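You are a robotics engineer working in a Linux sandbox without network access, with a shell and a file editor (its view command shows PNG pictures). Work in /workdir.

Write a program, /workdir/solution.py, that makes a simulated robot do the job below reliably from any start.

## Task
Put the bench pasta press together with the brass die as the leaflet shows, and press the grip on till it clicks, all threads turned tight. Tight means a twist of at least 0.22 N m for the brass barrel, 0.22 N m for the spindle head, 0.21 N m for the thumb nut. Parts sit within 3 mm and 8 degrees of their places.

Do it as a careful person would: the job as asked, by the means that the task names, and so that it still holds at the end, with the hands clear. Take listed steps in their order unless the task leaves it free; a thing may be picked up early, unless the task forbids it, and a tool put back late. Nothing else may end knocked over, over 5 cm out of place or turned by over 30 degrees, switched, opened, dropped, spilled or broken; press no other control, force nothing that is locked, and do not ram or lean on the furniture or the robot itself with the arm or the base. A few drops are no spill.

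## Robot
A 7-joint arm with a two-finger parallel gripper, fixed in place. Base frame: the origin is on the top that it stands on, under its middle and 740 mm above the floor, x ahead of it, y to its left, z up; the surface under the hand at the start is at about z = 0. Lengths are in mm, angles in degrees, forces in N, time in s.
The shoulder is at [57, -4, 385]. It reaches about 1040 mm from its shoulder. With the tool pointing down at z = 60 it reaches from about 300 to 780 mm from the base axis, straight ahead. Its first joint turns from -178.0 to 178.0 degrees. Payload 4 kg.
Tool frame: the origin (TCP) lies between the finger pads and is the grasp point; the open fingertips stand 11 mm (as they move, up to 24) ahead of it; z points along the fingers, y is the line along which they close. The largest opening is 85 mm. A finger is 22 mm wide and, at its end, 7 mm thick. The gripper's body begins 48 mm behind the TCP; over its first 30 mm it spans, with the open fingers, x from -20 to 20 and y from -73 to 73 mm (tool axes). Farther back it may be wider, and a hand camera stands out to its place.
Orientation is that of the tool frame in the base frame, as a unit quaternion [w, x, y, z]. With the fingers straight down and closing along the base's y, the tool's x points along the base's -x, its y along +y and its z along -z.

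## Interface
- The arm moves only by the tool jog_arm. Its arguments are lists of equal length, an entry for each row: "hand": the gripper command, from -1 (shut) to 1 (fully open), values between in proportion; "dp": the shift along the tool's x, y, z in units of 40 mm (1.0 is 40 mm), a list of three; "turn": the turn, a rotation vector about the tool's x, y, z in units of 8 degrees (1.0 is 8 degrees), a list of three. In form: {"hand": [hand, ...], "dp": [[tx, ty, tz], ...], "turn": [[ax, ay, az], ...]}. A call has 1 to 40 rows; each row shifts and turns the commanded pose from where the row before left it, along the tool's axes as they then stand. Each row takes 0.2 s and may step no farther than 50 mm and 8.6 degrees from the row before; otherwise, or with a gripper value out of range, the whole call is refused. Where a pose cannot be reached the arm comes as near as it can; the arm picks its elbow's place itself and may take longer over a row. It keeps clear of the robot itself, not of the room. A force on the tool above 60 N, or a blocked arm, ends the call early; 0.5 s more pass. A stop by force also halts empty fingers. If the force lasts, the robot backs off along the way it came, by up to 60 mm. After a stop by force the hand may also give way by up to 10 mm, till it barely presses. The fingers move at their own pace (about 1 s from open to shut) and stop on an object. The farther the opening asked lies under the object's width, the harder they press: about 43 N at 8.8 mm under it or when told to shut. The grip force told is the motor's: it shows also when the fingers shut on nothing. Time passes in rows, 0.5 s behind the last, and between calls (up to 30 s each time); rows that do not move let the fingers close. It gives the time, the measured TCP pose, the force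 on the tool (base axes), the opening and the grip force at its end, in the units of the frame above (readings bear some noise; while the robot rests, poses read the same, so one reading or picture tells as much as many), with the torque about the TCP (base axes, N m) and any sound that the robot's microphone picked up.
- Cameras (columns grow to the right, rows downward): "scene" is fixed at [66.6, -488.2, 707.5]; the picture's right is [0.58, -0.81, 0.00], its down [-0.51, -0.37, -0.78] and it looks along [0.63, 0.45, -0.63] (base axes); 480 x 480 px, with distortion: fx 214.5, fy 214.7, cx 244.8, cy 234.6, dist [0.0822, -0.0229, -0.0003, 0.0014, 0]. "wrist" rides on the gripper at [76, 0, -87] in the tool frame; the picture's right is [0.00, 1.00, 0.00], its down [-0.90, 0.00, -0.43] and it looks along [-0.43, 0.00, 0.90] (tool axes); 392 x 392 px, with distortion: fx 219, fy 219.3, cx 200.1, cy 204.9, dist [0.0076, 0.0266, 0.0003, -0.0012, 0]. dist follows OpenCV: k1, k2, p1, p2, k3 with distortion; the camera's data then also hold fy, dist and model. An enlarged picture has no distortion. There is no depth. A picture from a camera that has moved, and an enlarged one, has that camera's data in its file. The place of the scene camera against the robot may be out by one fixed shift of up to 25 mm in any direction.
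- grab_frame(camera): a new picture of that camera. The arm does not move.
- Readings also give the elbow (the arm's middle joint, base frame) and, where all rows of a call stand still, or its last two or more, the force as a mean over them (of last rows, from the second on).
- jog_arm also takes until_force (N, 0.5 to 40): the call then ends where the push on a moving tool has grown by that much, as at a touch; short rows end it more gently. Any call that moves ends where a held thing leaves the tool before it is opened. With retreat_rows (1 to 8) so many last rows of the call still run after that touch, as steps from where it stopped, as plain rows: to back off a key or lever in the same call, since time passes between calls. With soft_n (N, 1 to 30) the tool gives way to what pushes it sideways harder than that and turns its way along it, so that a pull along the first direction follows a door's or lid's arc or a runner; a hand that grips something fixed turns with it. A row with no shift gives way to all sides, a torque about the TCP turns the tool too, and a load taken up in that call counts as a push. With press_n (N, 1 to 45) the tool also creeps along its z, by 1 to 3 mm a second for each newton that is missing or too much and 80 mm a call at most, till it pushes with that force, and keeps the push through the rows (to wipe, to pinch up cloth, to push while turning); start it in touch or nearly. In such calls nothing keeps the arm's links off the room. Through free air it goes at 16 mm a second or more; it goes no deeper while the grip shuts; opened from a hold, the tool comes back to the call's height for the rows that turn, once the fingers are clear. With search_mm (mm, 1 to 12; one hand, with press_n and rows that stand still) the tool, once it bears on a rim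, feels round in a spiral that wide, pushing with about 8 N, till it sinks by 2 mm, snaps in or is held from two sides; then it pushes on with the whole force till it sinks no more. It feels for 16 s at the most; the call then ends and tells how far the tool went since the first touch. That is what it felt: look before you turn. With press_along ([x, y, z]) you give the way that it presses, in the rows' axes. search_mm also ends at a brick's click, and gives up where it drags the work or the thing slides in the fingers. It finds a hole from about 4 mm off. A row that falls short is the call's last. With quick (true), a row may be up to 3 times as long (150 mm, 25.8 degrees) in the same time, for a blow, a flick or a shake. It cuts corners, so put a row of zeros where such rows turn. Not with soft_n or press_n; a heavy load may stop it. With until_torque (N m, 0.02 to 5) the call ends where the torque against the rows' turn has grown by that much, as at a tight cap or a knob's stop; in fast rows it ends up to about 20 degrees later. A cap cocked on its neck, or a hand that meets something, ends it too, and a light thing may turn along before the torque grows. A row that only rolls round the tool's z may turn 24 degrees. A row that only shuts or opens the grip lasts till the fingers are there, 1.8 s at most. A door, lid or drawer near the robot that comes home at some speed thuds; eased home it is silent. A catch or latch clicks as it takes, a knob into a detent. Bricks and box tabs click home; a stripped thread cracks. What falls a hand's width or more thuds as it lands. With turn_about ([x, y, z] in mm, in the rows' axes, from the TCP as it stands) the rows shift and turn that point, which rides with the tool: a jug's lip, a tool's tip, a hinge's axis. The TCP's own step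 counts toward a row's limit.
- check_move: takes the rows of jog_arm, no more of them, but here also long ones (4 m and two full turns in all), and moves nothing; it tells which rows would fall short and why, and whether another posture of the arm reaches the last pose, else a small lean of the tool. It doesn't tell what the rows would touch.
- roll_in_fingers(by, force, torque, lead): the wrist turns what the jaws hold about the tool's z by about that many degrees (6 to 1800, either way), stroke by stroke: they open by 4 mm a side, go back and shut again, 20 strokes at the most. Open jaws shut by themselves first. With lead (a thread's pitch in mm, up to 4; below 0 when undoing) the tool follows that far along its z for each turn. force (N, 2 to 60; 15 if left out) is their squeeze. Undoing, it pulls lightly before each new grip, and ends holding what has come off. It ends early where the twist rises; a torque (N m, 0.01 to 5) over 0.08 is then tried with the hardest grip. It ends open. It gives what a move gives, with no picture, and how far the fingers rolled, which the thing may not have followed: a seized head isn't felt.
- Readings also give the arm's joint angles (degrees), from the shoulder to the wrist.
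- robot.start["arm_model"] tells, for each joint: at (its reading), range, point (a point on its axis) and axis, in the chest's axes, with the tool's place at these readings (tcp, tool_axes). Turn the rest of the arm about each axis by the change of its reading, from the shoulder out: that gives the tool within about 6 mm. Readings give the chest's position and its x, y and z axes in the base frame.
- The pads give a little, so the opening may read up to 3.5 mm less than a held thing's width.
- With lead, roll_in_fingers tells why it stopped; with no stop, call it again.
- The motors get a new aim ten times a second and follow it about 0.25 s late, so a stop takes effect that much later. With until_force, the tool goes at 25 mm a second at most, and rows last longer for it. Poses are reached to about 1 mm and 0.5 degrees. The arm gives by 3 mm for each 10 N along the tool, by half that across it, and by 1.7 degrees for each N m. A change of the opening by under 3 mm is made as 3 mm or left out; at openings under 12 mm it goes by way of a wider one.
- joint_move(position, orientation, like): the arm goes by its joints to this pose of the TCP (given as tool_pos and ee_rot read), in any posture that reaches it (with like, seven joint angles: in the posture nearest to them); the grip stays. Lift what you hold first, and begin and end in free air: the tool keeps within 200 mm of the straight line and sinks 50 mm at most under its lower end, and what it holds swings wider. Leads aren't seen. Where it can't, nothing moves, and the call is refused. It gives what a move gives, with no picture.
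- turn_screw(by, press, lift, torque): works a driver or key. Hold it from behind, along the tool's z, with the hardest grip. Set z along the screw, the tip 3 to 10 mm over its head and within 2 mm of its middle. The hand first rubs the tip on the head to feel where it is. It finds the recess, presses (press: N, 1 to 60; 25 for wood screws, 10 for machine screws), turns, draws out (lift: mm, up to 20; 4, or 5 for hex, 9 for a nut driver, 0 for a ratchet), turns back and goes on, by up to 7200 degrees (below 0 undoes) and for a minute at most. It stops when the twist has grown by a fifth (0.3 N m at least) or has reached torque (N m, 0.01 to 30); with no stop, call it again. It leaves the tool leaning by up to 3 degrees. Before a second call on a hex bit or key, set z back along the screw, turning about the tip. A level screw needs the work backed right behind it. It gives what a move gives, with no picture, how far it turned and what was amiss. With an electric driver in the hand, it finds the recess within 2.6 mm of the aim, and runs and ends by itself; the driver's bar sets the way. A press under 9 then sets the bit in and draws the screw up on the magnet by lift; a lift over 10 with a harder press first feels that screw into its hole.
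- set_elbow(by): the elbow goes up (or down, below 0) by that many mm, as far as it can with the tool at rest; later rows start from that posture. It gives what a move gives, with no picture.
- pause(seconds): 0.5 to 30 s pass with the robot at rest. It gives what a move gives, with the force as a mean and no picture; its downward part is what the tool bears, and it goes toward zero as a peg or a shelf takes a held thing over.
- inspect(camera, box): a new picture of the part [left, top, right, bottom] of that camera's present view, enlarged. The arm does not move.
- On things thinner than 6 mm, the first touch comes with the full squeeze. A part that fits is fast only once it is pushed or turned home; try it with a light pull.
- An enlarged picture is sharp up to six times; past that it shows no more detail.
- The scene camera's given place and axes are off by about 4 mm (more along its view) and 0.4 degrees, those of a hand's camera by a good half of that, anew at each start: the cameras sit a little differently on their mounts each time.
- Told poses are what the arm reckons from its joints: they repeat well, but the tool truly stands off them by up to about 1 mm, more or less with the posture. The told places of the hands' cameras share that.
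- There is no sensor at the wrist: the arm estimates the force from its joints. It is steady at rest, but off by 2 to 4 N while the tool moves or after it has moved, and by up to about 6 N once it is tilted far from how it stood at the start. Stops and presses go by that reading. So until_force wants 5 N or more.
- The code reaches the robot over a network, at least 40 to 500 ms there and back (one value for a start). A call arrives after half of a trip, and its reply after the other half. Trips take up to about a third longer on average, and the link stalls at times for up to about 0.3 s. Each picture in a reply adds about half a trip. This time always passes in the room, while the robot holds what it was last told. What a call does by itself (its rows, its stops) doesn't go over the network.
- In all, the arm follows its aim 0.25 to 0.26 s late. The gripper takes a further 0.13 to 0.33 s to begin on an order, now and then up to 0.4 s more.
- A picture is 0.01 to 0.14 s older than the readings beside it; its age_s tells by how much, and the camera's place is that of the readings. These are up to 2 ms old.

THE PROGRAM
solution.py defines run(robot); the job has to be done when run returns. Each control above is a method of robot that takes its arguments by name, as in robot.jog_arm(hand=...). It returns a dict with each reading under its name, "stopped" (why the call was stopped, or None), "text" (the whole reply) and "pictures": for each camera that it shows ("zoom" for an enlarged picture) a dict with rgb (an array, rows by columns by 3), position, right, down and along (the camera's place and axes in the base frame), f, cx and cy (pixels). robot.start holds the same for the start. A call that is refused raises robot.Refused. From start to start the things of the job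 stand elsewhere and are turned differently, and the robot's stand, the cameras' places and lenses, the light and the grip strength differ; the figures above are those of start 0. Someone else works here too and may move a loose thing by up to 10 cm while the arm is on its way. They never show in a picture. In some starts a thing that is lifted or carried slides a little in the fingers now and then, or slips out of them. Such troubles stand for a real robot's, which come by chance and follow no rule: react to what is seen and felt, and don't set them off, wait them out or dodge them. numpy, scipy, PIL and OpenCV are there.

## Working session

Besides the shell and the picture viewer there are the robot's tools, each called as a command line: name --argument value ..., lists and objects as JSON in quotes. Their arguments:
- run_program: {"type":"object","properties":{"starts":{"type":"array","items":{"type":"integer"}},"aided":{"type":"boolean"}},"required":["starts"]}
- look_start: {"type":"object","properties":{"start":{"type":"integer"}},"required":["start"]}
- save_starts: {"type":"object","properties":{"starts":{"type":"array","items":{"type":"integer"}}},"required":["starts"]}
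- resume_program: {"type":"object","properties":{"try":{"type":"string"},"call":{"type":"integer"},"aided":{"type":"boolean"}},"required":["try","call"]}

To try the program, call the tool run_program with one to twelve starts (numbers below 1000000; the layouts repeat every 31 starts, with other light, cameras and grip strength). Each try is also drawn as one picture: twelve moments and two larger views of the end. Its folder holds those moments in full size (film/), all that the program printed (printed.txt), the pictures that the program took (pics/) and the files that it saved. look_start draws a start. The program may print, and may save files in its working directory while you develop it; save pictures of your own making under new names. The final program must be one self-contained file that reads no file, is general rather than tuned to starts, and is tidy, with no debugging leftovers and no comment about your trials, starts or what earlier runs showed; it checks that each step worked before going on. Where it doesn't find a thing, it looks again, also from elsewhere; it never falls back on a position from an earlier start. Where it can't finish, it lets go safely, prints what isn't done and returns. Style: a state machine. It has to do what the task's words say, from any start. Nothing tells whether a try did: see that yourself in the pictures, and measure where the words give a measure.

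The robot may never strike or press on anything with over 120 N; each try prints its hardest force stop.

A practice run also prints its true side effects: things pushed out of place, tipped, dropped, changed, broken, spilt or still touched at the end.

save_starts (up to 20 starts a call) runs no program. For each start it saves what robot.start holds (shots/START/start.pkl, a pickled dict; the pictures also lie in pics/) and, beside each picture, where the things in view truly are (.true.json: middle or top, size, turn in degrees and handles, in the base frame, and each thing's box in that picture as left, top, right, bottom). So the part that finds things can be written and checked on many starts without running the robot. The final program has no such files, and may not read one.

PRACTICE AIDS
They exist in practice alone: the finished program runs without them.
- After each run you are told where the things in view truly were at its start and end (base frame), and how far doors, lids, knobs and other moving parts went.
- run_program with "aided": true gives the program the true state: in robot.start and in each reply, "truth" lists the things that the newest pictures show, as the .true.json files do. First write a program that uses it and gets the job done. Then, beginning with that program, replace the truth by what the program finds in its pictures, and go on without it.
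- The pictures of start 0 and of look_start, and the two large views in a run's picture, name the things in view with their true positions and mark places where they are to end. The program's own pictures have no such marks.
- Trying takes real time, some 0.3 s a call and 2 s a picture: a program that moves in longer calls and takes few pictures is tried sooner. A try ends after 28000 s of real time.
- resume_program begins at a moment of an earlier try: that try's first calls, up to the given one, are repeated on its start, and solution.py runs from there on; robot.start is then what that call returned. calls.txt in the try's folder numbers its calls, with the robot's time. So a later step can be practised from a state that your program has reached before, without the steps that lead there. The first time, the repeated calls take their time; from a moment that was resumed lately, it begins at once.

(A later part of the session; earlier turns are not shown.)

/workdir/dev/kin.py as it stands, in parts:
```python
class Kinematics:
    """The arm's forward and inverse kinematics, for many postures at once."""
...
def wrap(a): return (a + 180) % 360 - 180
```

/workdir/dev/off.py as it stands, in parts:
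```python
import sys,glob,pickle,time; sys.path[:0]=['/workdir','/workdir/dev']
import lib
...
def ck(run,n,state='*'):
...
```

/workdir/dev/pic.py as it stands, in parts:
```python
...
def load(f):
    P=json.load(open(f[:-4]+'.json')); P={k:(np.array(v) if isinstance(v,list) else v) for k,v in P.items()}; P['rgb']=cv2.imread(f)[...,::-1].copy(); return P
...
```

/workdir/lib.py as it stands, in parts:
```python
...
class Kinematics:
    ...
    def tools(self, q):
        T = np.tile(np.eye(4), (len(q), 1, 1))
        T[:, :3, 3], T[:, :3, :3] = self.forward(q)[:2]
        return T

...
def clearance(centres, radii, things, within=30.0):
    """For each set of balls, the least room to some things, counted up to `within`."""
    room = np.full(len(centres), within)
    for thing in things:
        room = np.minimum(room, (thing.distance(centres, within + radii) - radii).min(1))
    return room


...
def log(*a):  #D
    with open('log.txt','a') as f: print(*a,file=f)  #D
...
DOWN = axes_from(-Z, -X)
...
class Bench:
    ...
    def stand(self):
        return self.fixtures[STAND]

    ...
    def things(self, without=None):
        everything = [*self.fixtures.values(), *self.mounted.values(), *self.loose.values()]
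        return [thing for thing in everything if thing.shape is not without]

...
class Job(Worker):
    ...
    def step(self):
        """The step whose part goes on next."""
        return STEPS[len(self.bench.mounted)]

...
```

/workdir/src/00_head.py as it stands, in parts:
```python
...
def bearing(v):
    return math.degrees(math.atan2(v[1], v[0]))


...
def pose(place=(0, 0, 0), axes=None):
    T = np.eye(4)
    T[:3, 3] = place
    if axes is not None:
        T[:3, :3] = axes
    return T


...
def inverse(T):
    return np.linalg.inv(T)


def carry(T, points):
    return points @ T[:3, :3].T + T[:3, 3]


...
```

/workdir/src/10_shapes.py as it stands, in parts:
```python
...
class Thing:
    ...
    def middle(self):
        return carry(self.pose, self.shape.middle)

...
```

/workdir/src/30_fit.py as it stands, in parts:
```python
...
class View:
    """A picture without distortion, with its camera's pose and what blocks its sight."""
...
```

```bash
cd /workdir; for s in 43 44 46 47 48 50 51 54; do echo "--- $s"; grep -v '^>>' data/b033/033_start$s/log.txt | grep -E '^(square|preset|crank)' | cut -c1-150; done; grep '^>>' data/b033/033_start44/log.txt | grep -B7 -A3 roll_in | sed -n '/preset/p' | head -2; n=$(grep -n '^preset' data/b033/033_start44/log.txt | cut -d: -f1); sed -n "$n,+42p" data/b033/033_start44/log.txt | cut -c1-290
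```

```text
--- 43
square [[22, 7], [75, 29], [76, 29], [75, 30], [75, 30], [75, 30], [26, 53], [14, 65], [13, 66]] stand -135.0
preset -74.37690311344181
square [[2, -9], [81, 42], [82, 42], [83, 43], [84, 43], [83, 43], [81, 44], [81, 44], [80, 44]] stand -135.0
crank 352 crank arm score 0.87 len 463 -2.7
--- 44
square [[22, 7], [97, 31], [95, 31], [96, 31], [96, 32], [96, 32], [19, 59], [18, 62], [15, 67]] stand 0.4
preset -30.732488652451394
square [[84, 16], [84, 17], [85, 17], [86, 17], [85, 17], [83, 17], [6, 70], [29, 91], [83, 106]] stand 0.4
crank 377 crank arm score 0.86 len 287 16.2
--- 46
square [[97, 11], [97, 12], [97, 12], [97, 12], [98, 12], [11, 46], [14, 69], [97, 101], [97, 101]] stand 0.1
preset -101.90621660694922
square [[93, 0], [94, 0], [94, 1], [94, 1], [20, 57], [24, 59], [93, 90], [94, 90], [94, 90]] stand 0.1
crank 314 crank arm score 0.9 len 478 -0.2
--- 47
square [[26, -5], [59, 41], [84, 48], [83, 48], [83, 48], [84, 48], [84, 49], [85, 49], [84, 49]] stand -0.0
preset -48.76168918779879
square [[14, 5], [14, 7], [12, 9], [93, 50], [93, 50], [93, 50], [93, 50], [93, 51], [92, 51]] stand -0.0
crank 373 crank arm score 0.88 len 282 -40.3
--- 48
square [[88, -14], [87, -14], [13, 18], [11, 37], [12, 39], [89, 76], [89, 76], [88, 76], [87, 76]] stand -45.0
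preset -30.648995004987768
square [[12, -7], [45, 30], [92, 45], [94, 45], [95, 45], [95, 45], [94, 45], [93, 45], [12, 81]] stand -45.0
crank 399 crank arm score 0.92 len 497 -0.2
--- 50
square [[10, 7], [10, 8], [78, 45], [79, 45], [77, 45], [77, 46], [76, 46], [36, 59], [5, 79]] stand 0.1
preset -45.2608223877275
square [[86, 0], [86, 1], [86, 1], [86, 1], [18, 29], [16, 33], [87, 90], [87, 90], [86, 90]] stand 0.1
square [[86, 1], [86, 1], [86, 1], [86, 1], [21, 40], [15, 59], [87, 90], [87, 90], [86, 90]] stand 0.1
square [[87, 0], [87, 1], [88, 1], [88, 1], [8, 49], [17, 58], [87, 90], [87, 90], [87, 90]] stand 0.1
crank 435 crank arm score 0.94 len 416 -0.4
--- 51
square [[11, 7], [11, 9], [82, 45], [82, 45], [82, 45], [82, 45], [81, 46], [41, 60], [38, 61]] stand -44.9
preset -89.86593115439395
square [[22, 4], [84, 30], [84, 30], [85, 30], [85, 30], [85, 30], [85, 31], [15, 83], [16, 87]] stand -44.9
crank 334 crank arm score 0.88 len 499 -15.4
--- 54
square [[94, 1], [94, 1], [94, 1], [93, 1], [13, 49], [12, 51], [95, 91], [93, 91], [94, 91]] stand -45.2
preset -45.70463296128554
square [[12, -7], [36, 30], [35, 31], [86, 45], [86, 45], [85, 45], [85, 45], [85, 45], [12, 81]] stand -45.2
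crank 357 crank arm score 0.96 len 371 -0.6
preset -30.732488652451394
>> 199 jog_arm {} 3 452.8 [345.9, 273.5, 246.0] [-1.7, 1.4, 2.2] 0.19 55.5 [72, 46, 2, 93, 36, 81, -149] {}
>> 200 joint_move {} 0 454.0 [346.1, 274.3, 306.3] [-1.6, 2.6, 1.9] 0.0 55.5 [72, 40, 2, 91, 35, 88, -144] {}
>> 201 joint_move {} 0 467.3 [388.6, 200.6, 387.4] [-1.2, 1.8, 1.5] 0.02 55.5 [-6, 18, -50, 95, 15, 74, 105] {}
>> 202 joint_move {} 0 468.6 [388.7, 200.6, 327.8] [-1.7, 0.9, 2.7] 0.06 55.5 [-4, 22, -48, 103, 18, 64, 101] {}
stack 203 spindle head score 0.7 len 937 [ 0.7 -0.5 -0.2]
>> 204 jog_arm {'until_force': 12} 21 473.8 [388.8, 200.4, 227.2] [-0.1, 0.6, 1.9] 0.04 55.5 [2, 31, -42, 112, 28, 48, 93] {}
>> 205 jog_arm {} 3 475.6 [388.9, 200.2, 227.2] [-0.6, 0.0, 2.3] 0.05 40.0 [2, 31, -42, 112, 28, 48, 93] {}
>> 206 jog_arm {'until_force': 14} 3 477.2 [388.7, 200.4, 227.1] [-0.6, 0.6, 1.5] 0.02 40.0 [2, 31, -42, 112, 28, 48, 93] {'stopped': 'stopped in row 3: the force on the tool changed by as much as was asked; the commanded pose now lies on the ro'}
>> 207 jog_arm {} 3 478.9 [388.7, 200.4, 227.1] [-0.5, 0.7, 1.6] 0.01 55.5 [2, 31, -42, 112, 28, 48, 93] {}
>> 208 roll_in_fingers {'by': 170.0, 'force': 25, 'lead': 2, 'torque': 0.42} 0 488.6 [389.7, 199.6, 226.1] [-1.3, 1.5, 0.9] 0.07 60.7 [34, 24, 4, 113, -3, 42, -47] {'fingers rolled': '170.0', 'strokes': '2'}
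>> 209 joint_move {} 0 491.3 [389.6, 199.9, 225.9] [-0.9, 1.1, 1.9] 0.0 60.7 [26, 25, -7, 113, 5, 42, -12] {}
>> 210 joint_move {} 0 493.9 [389.3, 199.6, 226.2] [-1.3, 1.8, 2.0] 0.02 60.7 [17, 26, -19, 113, 12, 43, 24] {}
>> 211 joint_move {} 0 496.5 [389.5, 199.6, 226.0] [-1.0, 1.3, 1.2] -0.07 60.7 [9, 28, -30, 112, 20, 44, 58] {}
>> 212 joint_move {} 0 499.0 [389.8, 199.1, 226.3] [-0.9, 2.1, 1.2] -0.02 60.3 [1, 31, -42, 112, 28, 47, 93] {}
>> 213 roll_in_fingers {'by': 170.0, 'force': 25, 'lead': 2, 'torque': 0.42} 0 508.5 [388.6, 200.1, 225.4] [-0.5, 0.4, 2.1] -0.09 59.9 [34, 24, 4, 114, -2, 42, -48] {'fingers rolled': '170.0', 'strokes': '2'}
>> 214 joint_move {} 0 511.1 [389.5, 199.9, 224.9] [-1.7, 1.4, 0.7] 0.07 59.9 [26, 25, -8, 113, 5, 42, -12] {}
>> 215 joint_move {} 0 513.8 [389.5, 199.3, 225.1] [-1.1, 1.0, 1.8] 0.06 59.9 [17, 26, -19, 113, 12, 43, 23] {}
>> 216 joint_move {} 0 516.3 [389.8, 199.4, 224.8] [-0.8, 1.7, 1.0] 0.04 59.9 [9, 28, -31, 112, 20, 45, 58] {}
>> 217 joint_move {} 0 518.9 [389.5, 199.8, 225.3] [-0.1, 2.3, 2.0] -0.02 59.9 [1, 31, -42, 112, 28, 47, 92] {}
>> 218 roll_in_fingers {'by': 170.0, 'force': 25, 'lead': 2, 'torque': 0.42} 0 528.7 [389.2, 200.0, 224.7] [-0.5, 1.0, 1.6] -0.05 59.9 [34, 25, 4, 113, -2, 42, -48] {'fingers rolled': '170.0', 'strokes': '2'}
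>> 219 joint_move {} 0 531.3 [389.7, 199.6, 224.9] [-1.2, 1.2, 1.8] -0.12 59.9 [25, 25, -8, 113, 5, 42, -12] {}
>> 220 joint_move {} 0 533.9 [389.6, 199.8, 224.6] [-0.9, 1.8, 1.5] -0.01 59.9 [17, 26, -19, 113, 12, 43, 23] {}
>> 221 joint_move {} 0 536.5 [390.0, 199.7, 224.3] [-0.5, 1.2, 1.8] 0.12 59.9 [8, 28, -31, 112, 20, 44, 58] {}
>> 222 joint_move {} 0 539.0 [389.9, 199.4, 224.7] [-1.2, 3.0, 1.6] -0.07 59.9 [1, 31, -42, 112, 29, 47, 92] {}
>> 223 roll_in_fingers {'by': 170.0, 'force': 25, 'lead': 2, 'torque': 0.42} 0 548.8 [388.7, 200.0, 223.6] [-0.8, 0.8, 2.4] -0.08 60.3 [34, 25, 4, 113, -2, 42, -48] {'fingers rolled': '170.0', 'strokes': '2'}
>> 224 joint_move {} 0 551.5 [389.5, 199.7, 223.2] [-1.2, -0.2, 1.7] 0.06 60.7 [25, 25, -8, 113, 5, 42, -12] {}
>> 225 joint_move {} 0 554.1 [389.9, 199.8, 223.0] [-0.3, 1.2, 1.3] 0.14 60.7 [17, 26, -20, 113, 13, 42, 23] {}
>> 226 joint_move {} 0 556.6 [389.3, 199.8, 223.0] [-1.6, 1.1, 1.2] -0.07 60.7 [9, 28, -31, 113, 21, 44, 58] {}
>> 227 joint_move {} 0 559.2 [389.4, 199.6, 223.5] [-0.5, 2.0, 1.5] -0.06 60.7 [2, 31, -41, 112, 28, 47, 92] {}
>> 228 roll_in_fingers {'by': 170.0, 'force': 25, 'lead': 2, 'torque': 0.42} 0 568.7 [389.0, 200.1, 222.4] [-1.3, 1.5, 1.8] -0.01 59.9 [35, 25, 5, 114, -3, 42, -48] {'fingers rolled': '170.0', 'strokes': '2'}
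>> 229 joint_move {} 0 571.3 [389.2, 199.9, 222.3] [-2.2, 1.7, 1.4] -0.1 59.9 [26, 25, -7, 113, 4, 42, -11] {}
>> 230 joint_move {} 0 573.9 [389.6, 199.3, 222.2] [-1.9, 1.6, 1.7] -0.09 59.9 [17, 26, -18, 113, 12, 42, 24] {}
>> 231 joint_move {} 0 576.5 [389.6, 199.9, 222.6] [-0.9, 1.3, 1.5] 0.02 59.9 [9, 28, -30, 112, 20, 44, 58] {}
>> 232 joint_move {} 0 579.0 [389.5, 199.4, 222.2] [-1.9, 1.1, 1.5] -0.07 59.9 [1, 32, -42, 112, 29, 47, 92] {}
>> 233 roll_in_fingers {'by': 170.0, 'force': 25, 'lead': 2, 'torque': 0.42} 0 588.8 [388.9, 200.3, 221.0] [-0.1, 1.1, 1.0] -0.06 59.9 [34, 25, 4, 114, -3, 42, -47] {'fingers rolled': '170.0', 'strokes': '2'}
>> 234 joint_move {} 0 591.7 [389.2, 200.3, 221.0] [-1.0, 1.3, 1.9] -0.1 59.9 [26, 25, -7, 113, 5, 42, -12] {}
>> 235 joint_move {} 0 594.3 [389.3, 199.9, 221.0] [-1.4, 0.5, 1.3] 0.0 59.9 [17, 26, -19, 113, 12, 42, 24] {}
>> 236 joint_move {} 0 596.9 [389.3, 200.1, 220.5] [-1.2, 1.4, 2.0] -0.11 59.9 [9, 29, -30, 113, 20, 44, 58] {}
>> 237 joint_move {} 0 599.4 [390.0, 200.0, 220.8] [-0.7, 0.6, 1.1] -0.02 59.9 [1, 32, -42, 113, 29, 46, 91] {}
>> 238 roll_in_fingers {'by': 170.0, 'force': 25, 'lead': 2, 'torque': 0.42} 0 616.6 [389.7, 199.7, 220.5] [-1.7, 1.4, 1.0] 0.0 59.9 [8, 29, -32, 113, 22, 44, 62] {'stopped': 'the twist at the wrist rose to the torque asked for', 'fingers rolled': '91.0', 'strokes': '3'}
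>> 239 joint_move {} 0 618.9 [389.8, 199.5, 220.8] [-1.6, 1.8, 1.8] -0.16 59.9 [1, 32, -42, 113, 29, 47, 91] {}
>> 240 roll_in_fingers {'by': 170.0, 'force': 25, 'lead': 2, 'torque': 0.42} 0 631.9 [389.5, 200.0, 220.9] [-1.4, 1.4, 1.0] -0.02 58.5 [1, 32, -42, 113, 29, 47, 91] {'stopped': 'the twist at the wrist rose to the torque asked for', 'fingers rolled': '0.0', 'strokes': '2'}
```

```bash
cd /workdir; for s in 43 46 47 48 50 51 54; do f=data/b033/033_start$s/log.txt; n=$(grep -n '^preset' $f | head -1| cut -d: -f1); echo "--- $s $(sed -n ${n}p $f)"; sed -n "$n,+90p" $f | awk '/=====/{exit} {print}' | grep -A6 "until_force': 12" | sed -n '2,6p' | cut -c1-150 | sed 's/jog_arm//; s/{.stopped.*/STOP/' ; sed -n "$n,+90p" $f | awk '/=====/{exit} {print}' | grep -o "fingers rolled': '[0-9.]*" | cut -d"'" -f3 | tr '\n' ' '; echo; done 2>&1 | cut -c1-130
```

```text
--- 43 preset -74.37690311344181
>> 196  {} 3 439.1 [572.9, 148.4, 227.2] [2.5, 0.4, 1.2] -0.05 39.9 [1, 43, -26, 82, 20, 60, 118] {}
>> 197  {'until_force': 14} 3 440.3 [572.5, 148.2, 231.0] [3.6, 1.3, -5.5] -0.06 39.9 [1, 43, -26, 82, 20, 60, 118] {}
>> 198  {} 13 443.5 [572.8, 149.0, 230.7] [1.9, 0.3, -4.8] 0.08 39.9 [12, 40, -8, 82, 6, 58, 54] {}
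>> 199  {'until_force': 8} 4 445.0 [572.9, 148.4, 227.6] [0.2, 0.1, 3.2] 0.09 39.9 [12, 40, -8, 82, 6, 58, 54] {}
>> 200  {} 3 446.8 [573.4, 148.7, 225.9] [2.1, 0.7, 1.3] 0.1 55.5 [12, 41, -8, 82, 6, 58, 54] {}
170.0 170.0 170.0 170.0 170.0 170.0 170.0 17.0 17.0 
--- 46 preset -101.90621660694922
>> 184  {} 3 429.3 [390.9, 299.9, 227.1] [1.5, -0.7, 1.7] 0.02 40.0 [62, 32, 29, 102, -20, 50, 138] {}
>> 185  {'until_force': 14} 3 430.5 [390.5, 299.7, 231.2] [0.3, 0.1, -4.0] 0.09 40.0 [62, 32, 29, 102, -19, 51, 138] {}
>> 186  {} 17 434.5 [391.4, 300.1, 230.3] [-0.6, -1.2, -4.4] 0.04 40.0 [77, 40, 56, 103, -38, 59, 54] {}
>> 187  {'until_force': 8} 4 435.9 [390.6, 299.6, 227.4] [-0.9, 0.2, 2.2] -0.02 40.0 [77, 40, 56, 103, -39, 58, 54] {}
>> 188  {} 3 437.4 [390.7, 299.6, 225.6] [1.6, 0.7, 0.4] 0.0 54.7 [77, 40, 56, 103, -39, 58, 54] {}
170.0 170.0 170.0 170.0 170.0 170.0 90.0 1.0 
--- 47 preset -48.76168918779879
>> 240  {} 3 512.8 [390.0, 199.8, 227.5] [0.1, 2.0, -0.2] 0.08 40.0 [30, 24, -2, 113, 2, 43, 106] {}
>> 241  {'until_force': 14} 3 514.1 [390.0, 199.8, 227.5] [2.4, 3.3, -12.0] 0.09 40.0 [29, 24, -2, 113, 2, 43, 106] {}
>> 242  {} 9 516.6 [389.8, 199.6, 227.3] [2.0, 4.2, -9.1] 0.08 40.0 [39, 24, 11, 113, -6, 43, 65] {}
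>> 243  {'until_force': 8} 4 518.1 [389.8, 199.7, 227.2] [-1.4, 2.0, 5.4] 0.09 40.0 [39, 24, 11, 113, -6, 43, 65] {}
>> 244  {} 3 519.8 [389.8, 199.7, 226.1] [-0.3, 0.0, 2.3] 0.03 55.7 [39, 24, 11, 114, -6, 43, 65] {}
170.0 170.0 170.0 170.0 170.0 170.0 21.0 0.0 
--- 48 preset -30.648995004987768
>> 218  {} 3 537.6 [417.8, -134.3, 227.2] [-1.6, 1.1, -0.8] 0.07 39.9 [-22, 24, -1, 114, 0, 43, 96] {}
>> 219  {'until_force': 14} 3 539.1 [417.6, -134.3, 231.3] [-0.2, -0.1, -5.8] 0.07 39.9 [-22, 24, -1, 113, 0, 43, 96] {}
>> 220  {} 6 541.2 [418.0, -134.6, 230.5] [0.9, -0.2, -4.4] 0.08 39.9 [-16, 24, 7, 114, -4, 43, 70] {}
>> 221  {'until_force': 8} 4 542.9 [417.4, -134.3, 227.5] [-1.1, 1.2, 3.8] 0.2 39.9 [-16, 24, 7, 114, -4, 42, 70] {}
>> 222  {} 3 545.2 [417.4, -134.3, 227.5] [0.8, 0.4, 0.2] 0.2 55.6 [-16, 24, 7, 114, -4, 42, 70] {}
170.0 170.0 170.0 170.0 170.0 170.0 70.0 1.0 
--- 50 preset -45.2608223877275
>> 234  {} 3 543.9 [389.9, 249.2, 227.2] [2.1, 2.6, 1.8] 0.37 40.2 [35, 27, -3, 108, 2, 45, 97] {}
>> 235  {'until_force': 14} 3 545.1 [388.6, 248.5, 230.1] [1.1, 1.3, -3.8] 0.41 40.2 [35, 27, -3, 108, 2, 46, 97] {}
>> 236  {} 8 547.3 [388.9, 248.5, 230.5] [1.2, -1.4, -4.6] 0.28 40.2 [44, 27, 10, 108, -6, 46, 60] {}
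>> 237  {'until_force': 8} 4 548.7 [389.5, 249.1, 227.7] [3.2, -0.1, 2.2] 0.47 40.2 [44, 27, 10, 108, -6, 45, 59] {}
>> 238  {} 3 550.4 [389.2, 248.7, 226.3] [1.9, 0.1, 0.7] 0.37 55.8 [44, 27, 10, 108, -6, 45, 59] {}
170.0 170.0 170.0 170.0 170.0 170.0 170.0 1.0 1.0 
--- 51 preset -89.86593115439395
>> 192  {} 3 477.4 [346.7, 7.2, 227.2] [0.7, -0.7, 2.1] 0.26 40.0 [1, 14, 0, 130, 0, 36, 134] {}
>> 193  {'until_force': 14} 3 479.1 [346.4, 7.2, 227.0] [1.0, -0.4, 1.6] 0.04 40.0 [1, 14, 0, 130, 0, 36, 134] STOP
>> 194  {} 3 480.8 [346.4, 7.2, 226.9] [0.8, -0.3, 1.5] 0.03 55.6 [1, 14, 0, 130, 0, 36, 134] {}
>> 195 roll_in_fingers {'by': 170.0, 'force': 25, 'lead': 2, 'torque': 0.42} 0 490.6 [346.0, 6.9, 226.9] [-1.0, -0.7, -0.8] 0.07 6
>> 196 joint_move {} 0 495.5 [346.3, 7.2, 226.8] [0.6, 0.5, 0.3] 0.05 60.8 [8, 14, 8, 131, -3, 35, 52] {}
170.0 170.0 170.0 170.0 170.0 170.0 91.0 1.0 
--- 54 preset -45.70463296128554
>> 196  {} 3 452.0 [488.2, -63.7, 226.7] [0.5, 0.8, -0.8] -0.01 39.9 [-9, 29, 0, 104, 0, 47, 99] {}
>> 197  {'until_force': 14} 3 453.4 [487.5, -63.7, 230.7] [0.2, 0.5, -5.7] -0.11 39.9 [-9, 29, 0, 104, 0, 47, 99] {}
>> 198  {} 8 455.8 [488.2, -63.1, 230.5] [0.4, -0.4, -5.0] 0.04 39.9 [-1, 29, 11, 104, -7, 48, 60] {}
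>> 199  {'until_force': 8} 4 457.3 [487.9, -63.2, 227.1] [-2.9, 1.2, 2.0] -0.01 39.9 [-1, 29, 11, 105, -7, 47, 60] {}
>> 200  {} 3 459.5 [487.9, -63.2, 227.1] [0.4, -0.4, 0.1] -0.01 55.4 [-1, 29, 11, 105, -7, 47, 60] {}
170.0 170.0 170.0 170.0 170.0 170.0 170.0 1.0 1.0 
```

View /workdir/runs/033_start47/film.png

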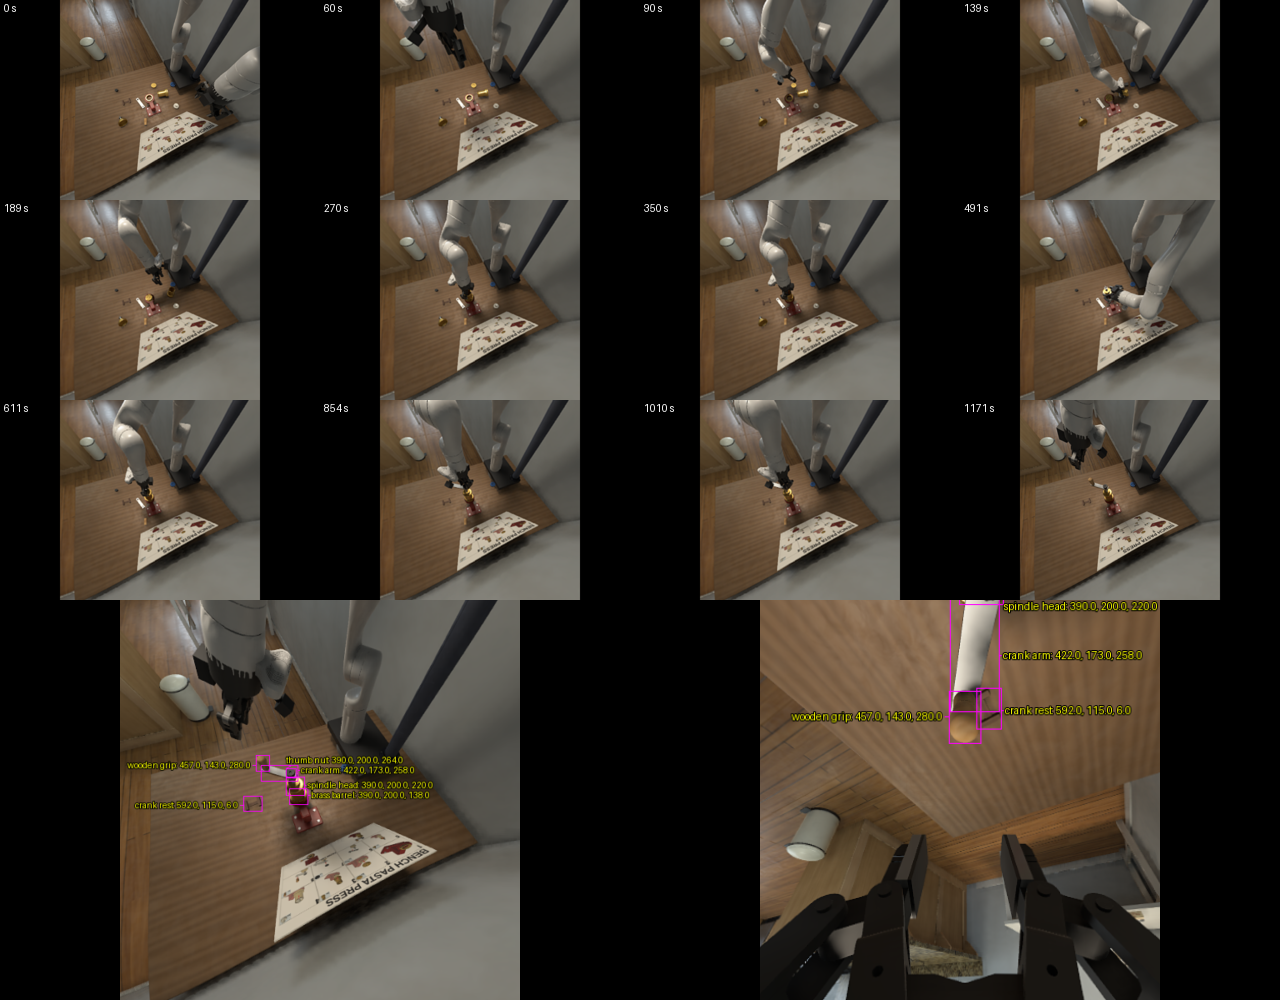

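```bash
cd /workdir; cat > tmp/y.py <<'EOF'
import sys,re; sys.path[:0]=['/workdir/dev']
from off import *
for run in sorted(glob.glob('data/b03*/*/log.txt')):
    L=open(run).read().split('\n'); ks=[k for k,l in enumerate(L) if l.startswith('preset')]
    if not ks: continue
    m=Kinematics(pickle.load(open(run[:-7]+'dbg/000_ck_FIND_STAND.pkl','rb'))['start']); k=ks[0]
    sq=lambda l:max(eval(l[7:l.index(' stand')]))[1]
    before=sq([l for l in L[:k] if l.startswith('square')][-1]); after=[sq(l) for l in L[k:] if l.startswith('square')]
    i=next(i for i in range(k,len(L)) if "until_force': 12" in L[i]); q=eval(re.findall(r'\[[-\d, ]+\]',L[i])[-1])
    yaw=bearing(m.tools(np.array([q],float))[0][:3,1]); pre=float(L[k].split()[1]); lift=L[i+2]
    print(run[10:21],'rel',round(wrap(yaw-before,90)),'preset',round(pre),'lifted' if "14" in lift[:40] and float(re.findall(r'\[([^\]]+)\]',lift)[0].split(',')[2])>229 else 'NOT','err',after and round(wrap(after[0]-before-pre,90)),'diff',after and wrap(after[0]-before,90), re.findall(r'\] (\S+ \S+) \[',L[i+1])[-1])
EOF
python tmp/y.py
```

```text
032_start33 rel 29 preset 14 lifted err -15 diff -1.0 0.09 40.0
032_start34 rel 31 preset -35 lifted err 1 diff -34.0 0.06 40.0
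032_start35 rel 31 preset 15 lifted err -15 diff 0.0 0.0 40.1
032_start37 rel 0 preset -45 lifted err -1 diff 44.0 -0.08 40.0
032_start38 rel -29 preset 14 lifted err -16 diff -2.0 0.15 40.0
032_start39 rel 30 preset -22 lifted err -1 diff -23.0 -0.04 40.0
032_start40 rel 30 preset -16 lifted err 0 diff -16.0 -0.01 40.0
032_start41 rel -30 preset 41 NOT err -17 diff 24.0 0.11 40.0
032_start42 rel 30 preset 15 lifted err -17 diff -2.0 0.17 40.0
033_start43 rel 30 preset -74 lifted err -2 diff 14.0 -0.05 39.9
033_start44 rel 31 preset -31 NOT err 17 diff -14.0 0.05 40.0
033_start46 rel -30 preset -102 lifted err 0 diff -12.0 0.02 40.0
033_start47 rel 0 preset -49 NOT err -39 diff 2.0 0.08 40.0
033_start48 rel -1 preset -31 lifted err 0 diff -31.0 0.07 39.9
033_start50 rel 1 preset -45 lifted err 0 diff -45.0 0.37 40.2
033_start51 rel 0 preset -90 NOT err -14 diff -14.0 0.26 40.0
033_start52 rel 0 preset -65 lifted err 1 diff 26.0 0.13 40.1
033_start54 rel -1 preset -46 lifted err 0 diff 44.0 -0.01 39.9
```

```bash
cd /workdir; sed -i 's/for k,v in c\[.job.\].items(): setattr(j,k,v)/for k,v in c["job"].items(): setattr(j,k,v)/' dev/off.py; cat > tmp/u.py <<'EOF'
import sys; sys.path[:0]=['/workdir/dev']
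from off import *
for run,n in (('033_start45',185),('033_start53',151),('033_start52',271),('033_start55',105)):
    j=ck(run,n,'TAKE'); b=j.bench; sh=j.step.shape; t=b.loose[sh]; S=inverse(b.stand.pose)
    print(run,sh.name,'middle',t.middle,'r',np.hypot(*t.middle[:2]).round(),'stand frame',carry(S,t.middle),'axis',(S@t.pose)[:3,2],'x',(S@t.pose)[:3,0],'base in stand',S[:3,3])
    print('   ',{o.shape.name:round(float(clearance(carry(t.pose,sh.corners)[None],0.,[o],100.)[0])) for o in b.things(sh) if clearance(carry(t.pose,sh.corners)[None],0.,[o],100.)[0]<99})
    v=View(np.full((400,400,3),200,'u1'),500,(200,200),pose(t.middle+Z*600,DOWN))
EOF
python tmp/u.py; ls data/b033/033_start45/dbg | grep -E '^18[0-5]' | tr '\n' ' '; ls data/b033/033_start53/dbg | grep -E '^1(4[5-9]|5[01])' | tr '\n' ' '; ls data/b033/033_start52/dbg | grep -E '^2(5[0-9]|6|7[01])' | tr '\n' ' '; ls data/b033/033_start55/dbg | grep -E '^(09|10[0-5])' | tr '\n' ' '
```

```text
033_start45 spindle head middle [115.  490.5  19.2] r 504.0 stand frame [ 38.8 -34.8  19.2] axis [ 0.8  0.5 -0.4] x [-0.3 -0.2 -0.9] base in stand [-387.2 -303.7    0. ]
    {'stand': 5, 'brass die': 33, 'brass barrel': 26, 'piston': 50, 'crank arm': 74}
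033_start53 spindle head middle [343.7 269.   19.2] r 436.0 stand frame [-46.4 -30.7  19.2] axis [ 0.2 -0.9 -0.4] x [-0.1  0.4 -0.9] base in stand [-388.9 -301.2    0. ]
    {'stand': 5, 'brass die': 33, 'brass barrel': 26, 'piston': 51, 'thumb nut': 62}
033_start52 crank arm middle [ 671.4 -467.9   14. ] r 818.0 stand frame [ 415.1 -156.    14. ] axis [ 0. -0.  1.] x [-0.2 -1.  -0. ] base in stand [-390.6 -299.6    0. ]
    {}
033_start55 brass barrel middle [174.4 468.6  33. ] r 500.0 stand frame [-548.9  153.3   33. ] axis [ 0.3 -0.9 -0.1] x [-0.   0.1 -1. ] base in stand [-339.7 -300.8    0. ]
    {'walls': -8}
180_spot.jpg 180_spot.pkl 181_spot.jpg 181_spot.pkl 183_refine.jpg 183_refine.pkl 185_ck_RECOVER.pkl 185_ck_TAKE.pkl 185_refine.jpg 185_refine.pkl 148_spot.jpg 148_spot.pkl 149_refine.jpg 149_refine.pkl 151_ck_RECOVER.pkl 151_ck_TAKE.pkl 151_refine.jpg 151_refine.pkl 250_spot.jpg 250_spot.pkl 252_refine.jpg 252_refine.pkl 254_ck_TAKE.pkl 254_refine.jpg 254_refine.pkl 257_confirm.jpg 257_confirm.pkl 262_ck_RECOVER.pkl 263_ck_LOCATE.pkl 266_spot.jpg 266_spot.pkl 267_spot.jpg 267_spot.pkl 269_refine.jpg 269_refine.pkl 271_ck_RECOVER.pkl 271_ck_TAKE.pkl 271_refine.jpg 271_refine.pkl 098_ck_LOCATE.pkl 101_spot.jpg 101_spot.pkl 103_refine.jpg 103_refine.pkl 105_ck_RECOVER.pkl 105_ck_TAKE.pkl 105_refine.jpg 105_refine.pkl 
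```

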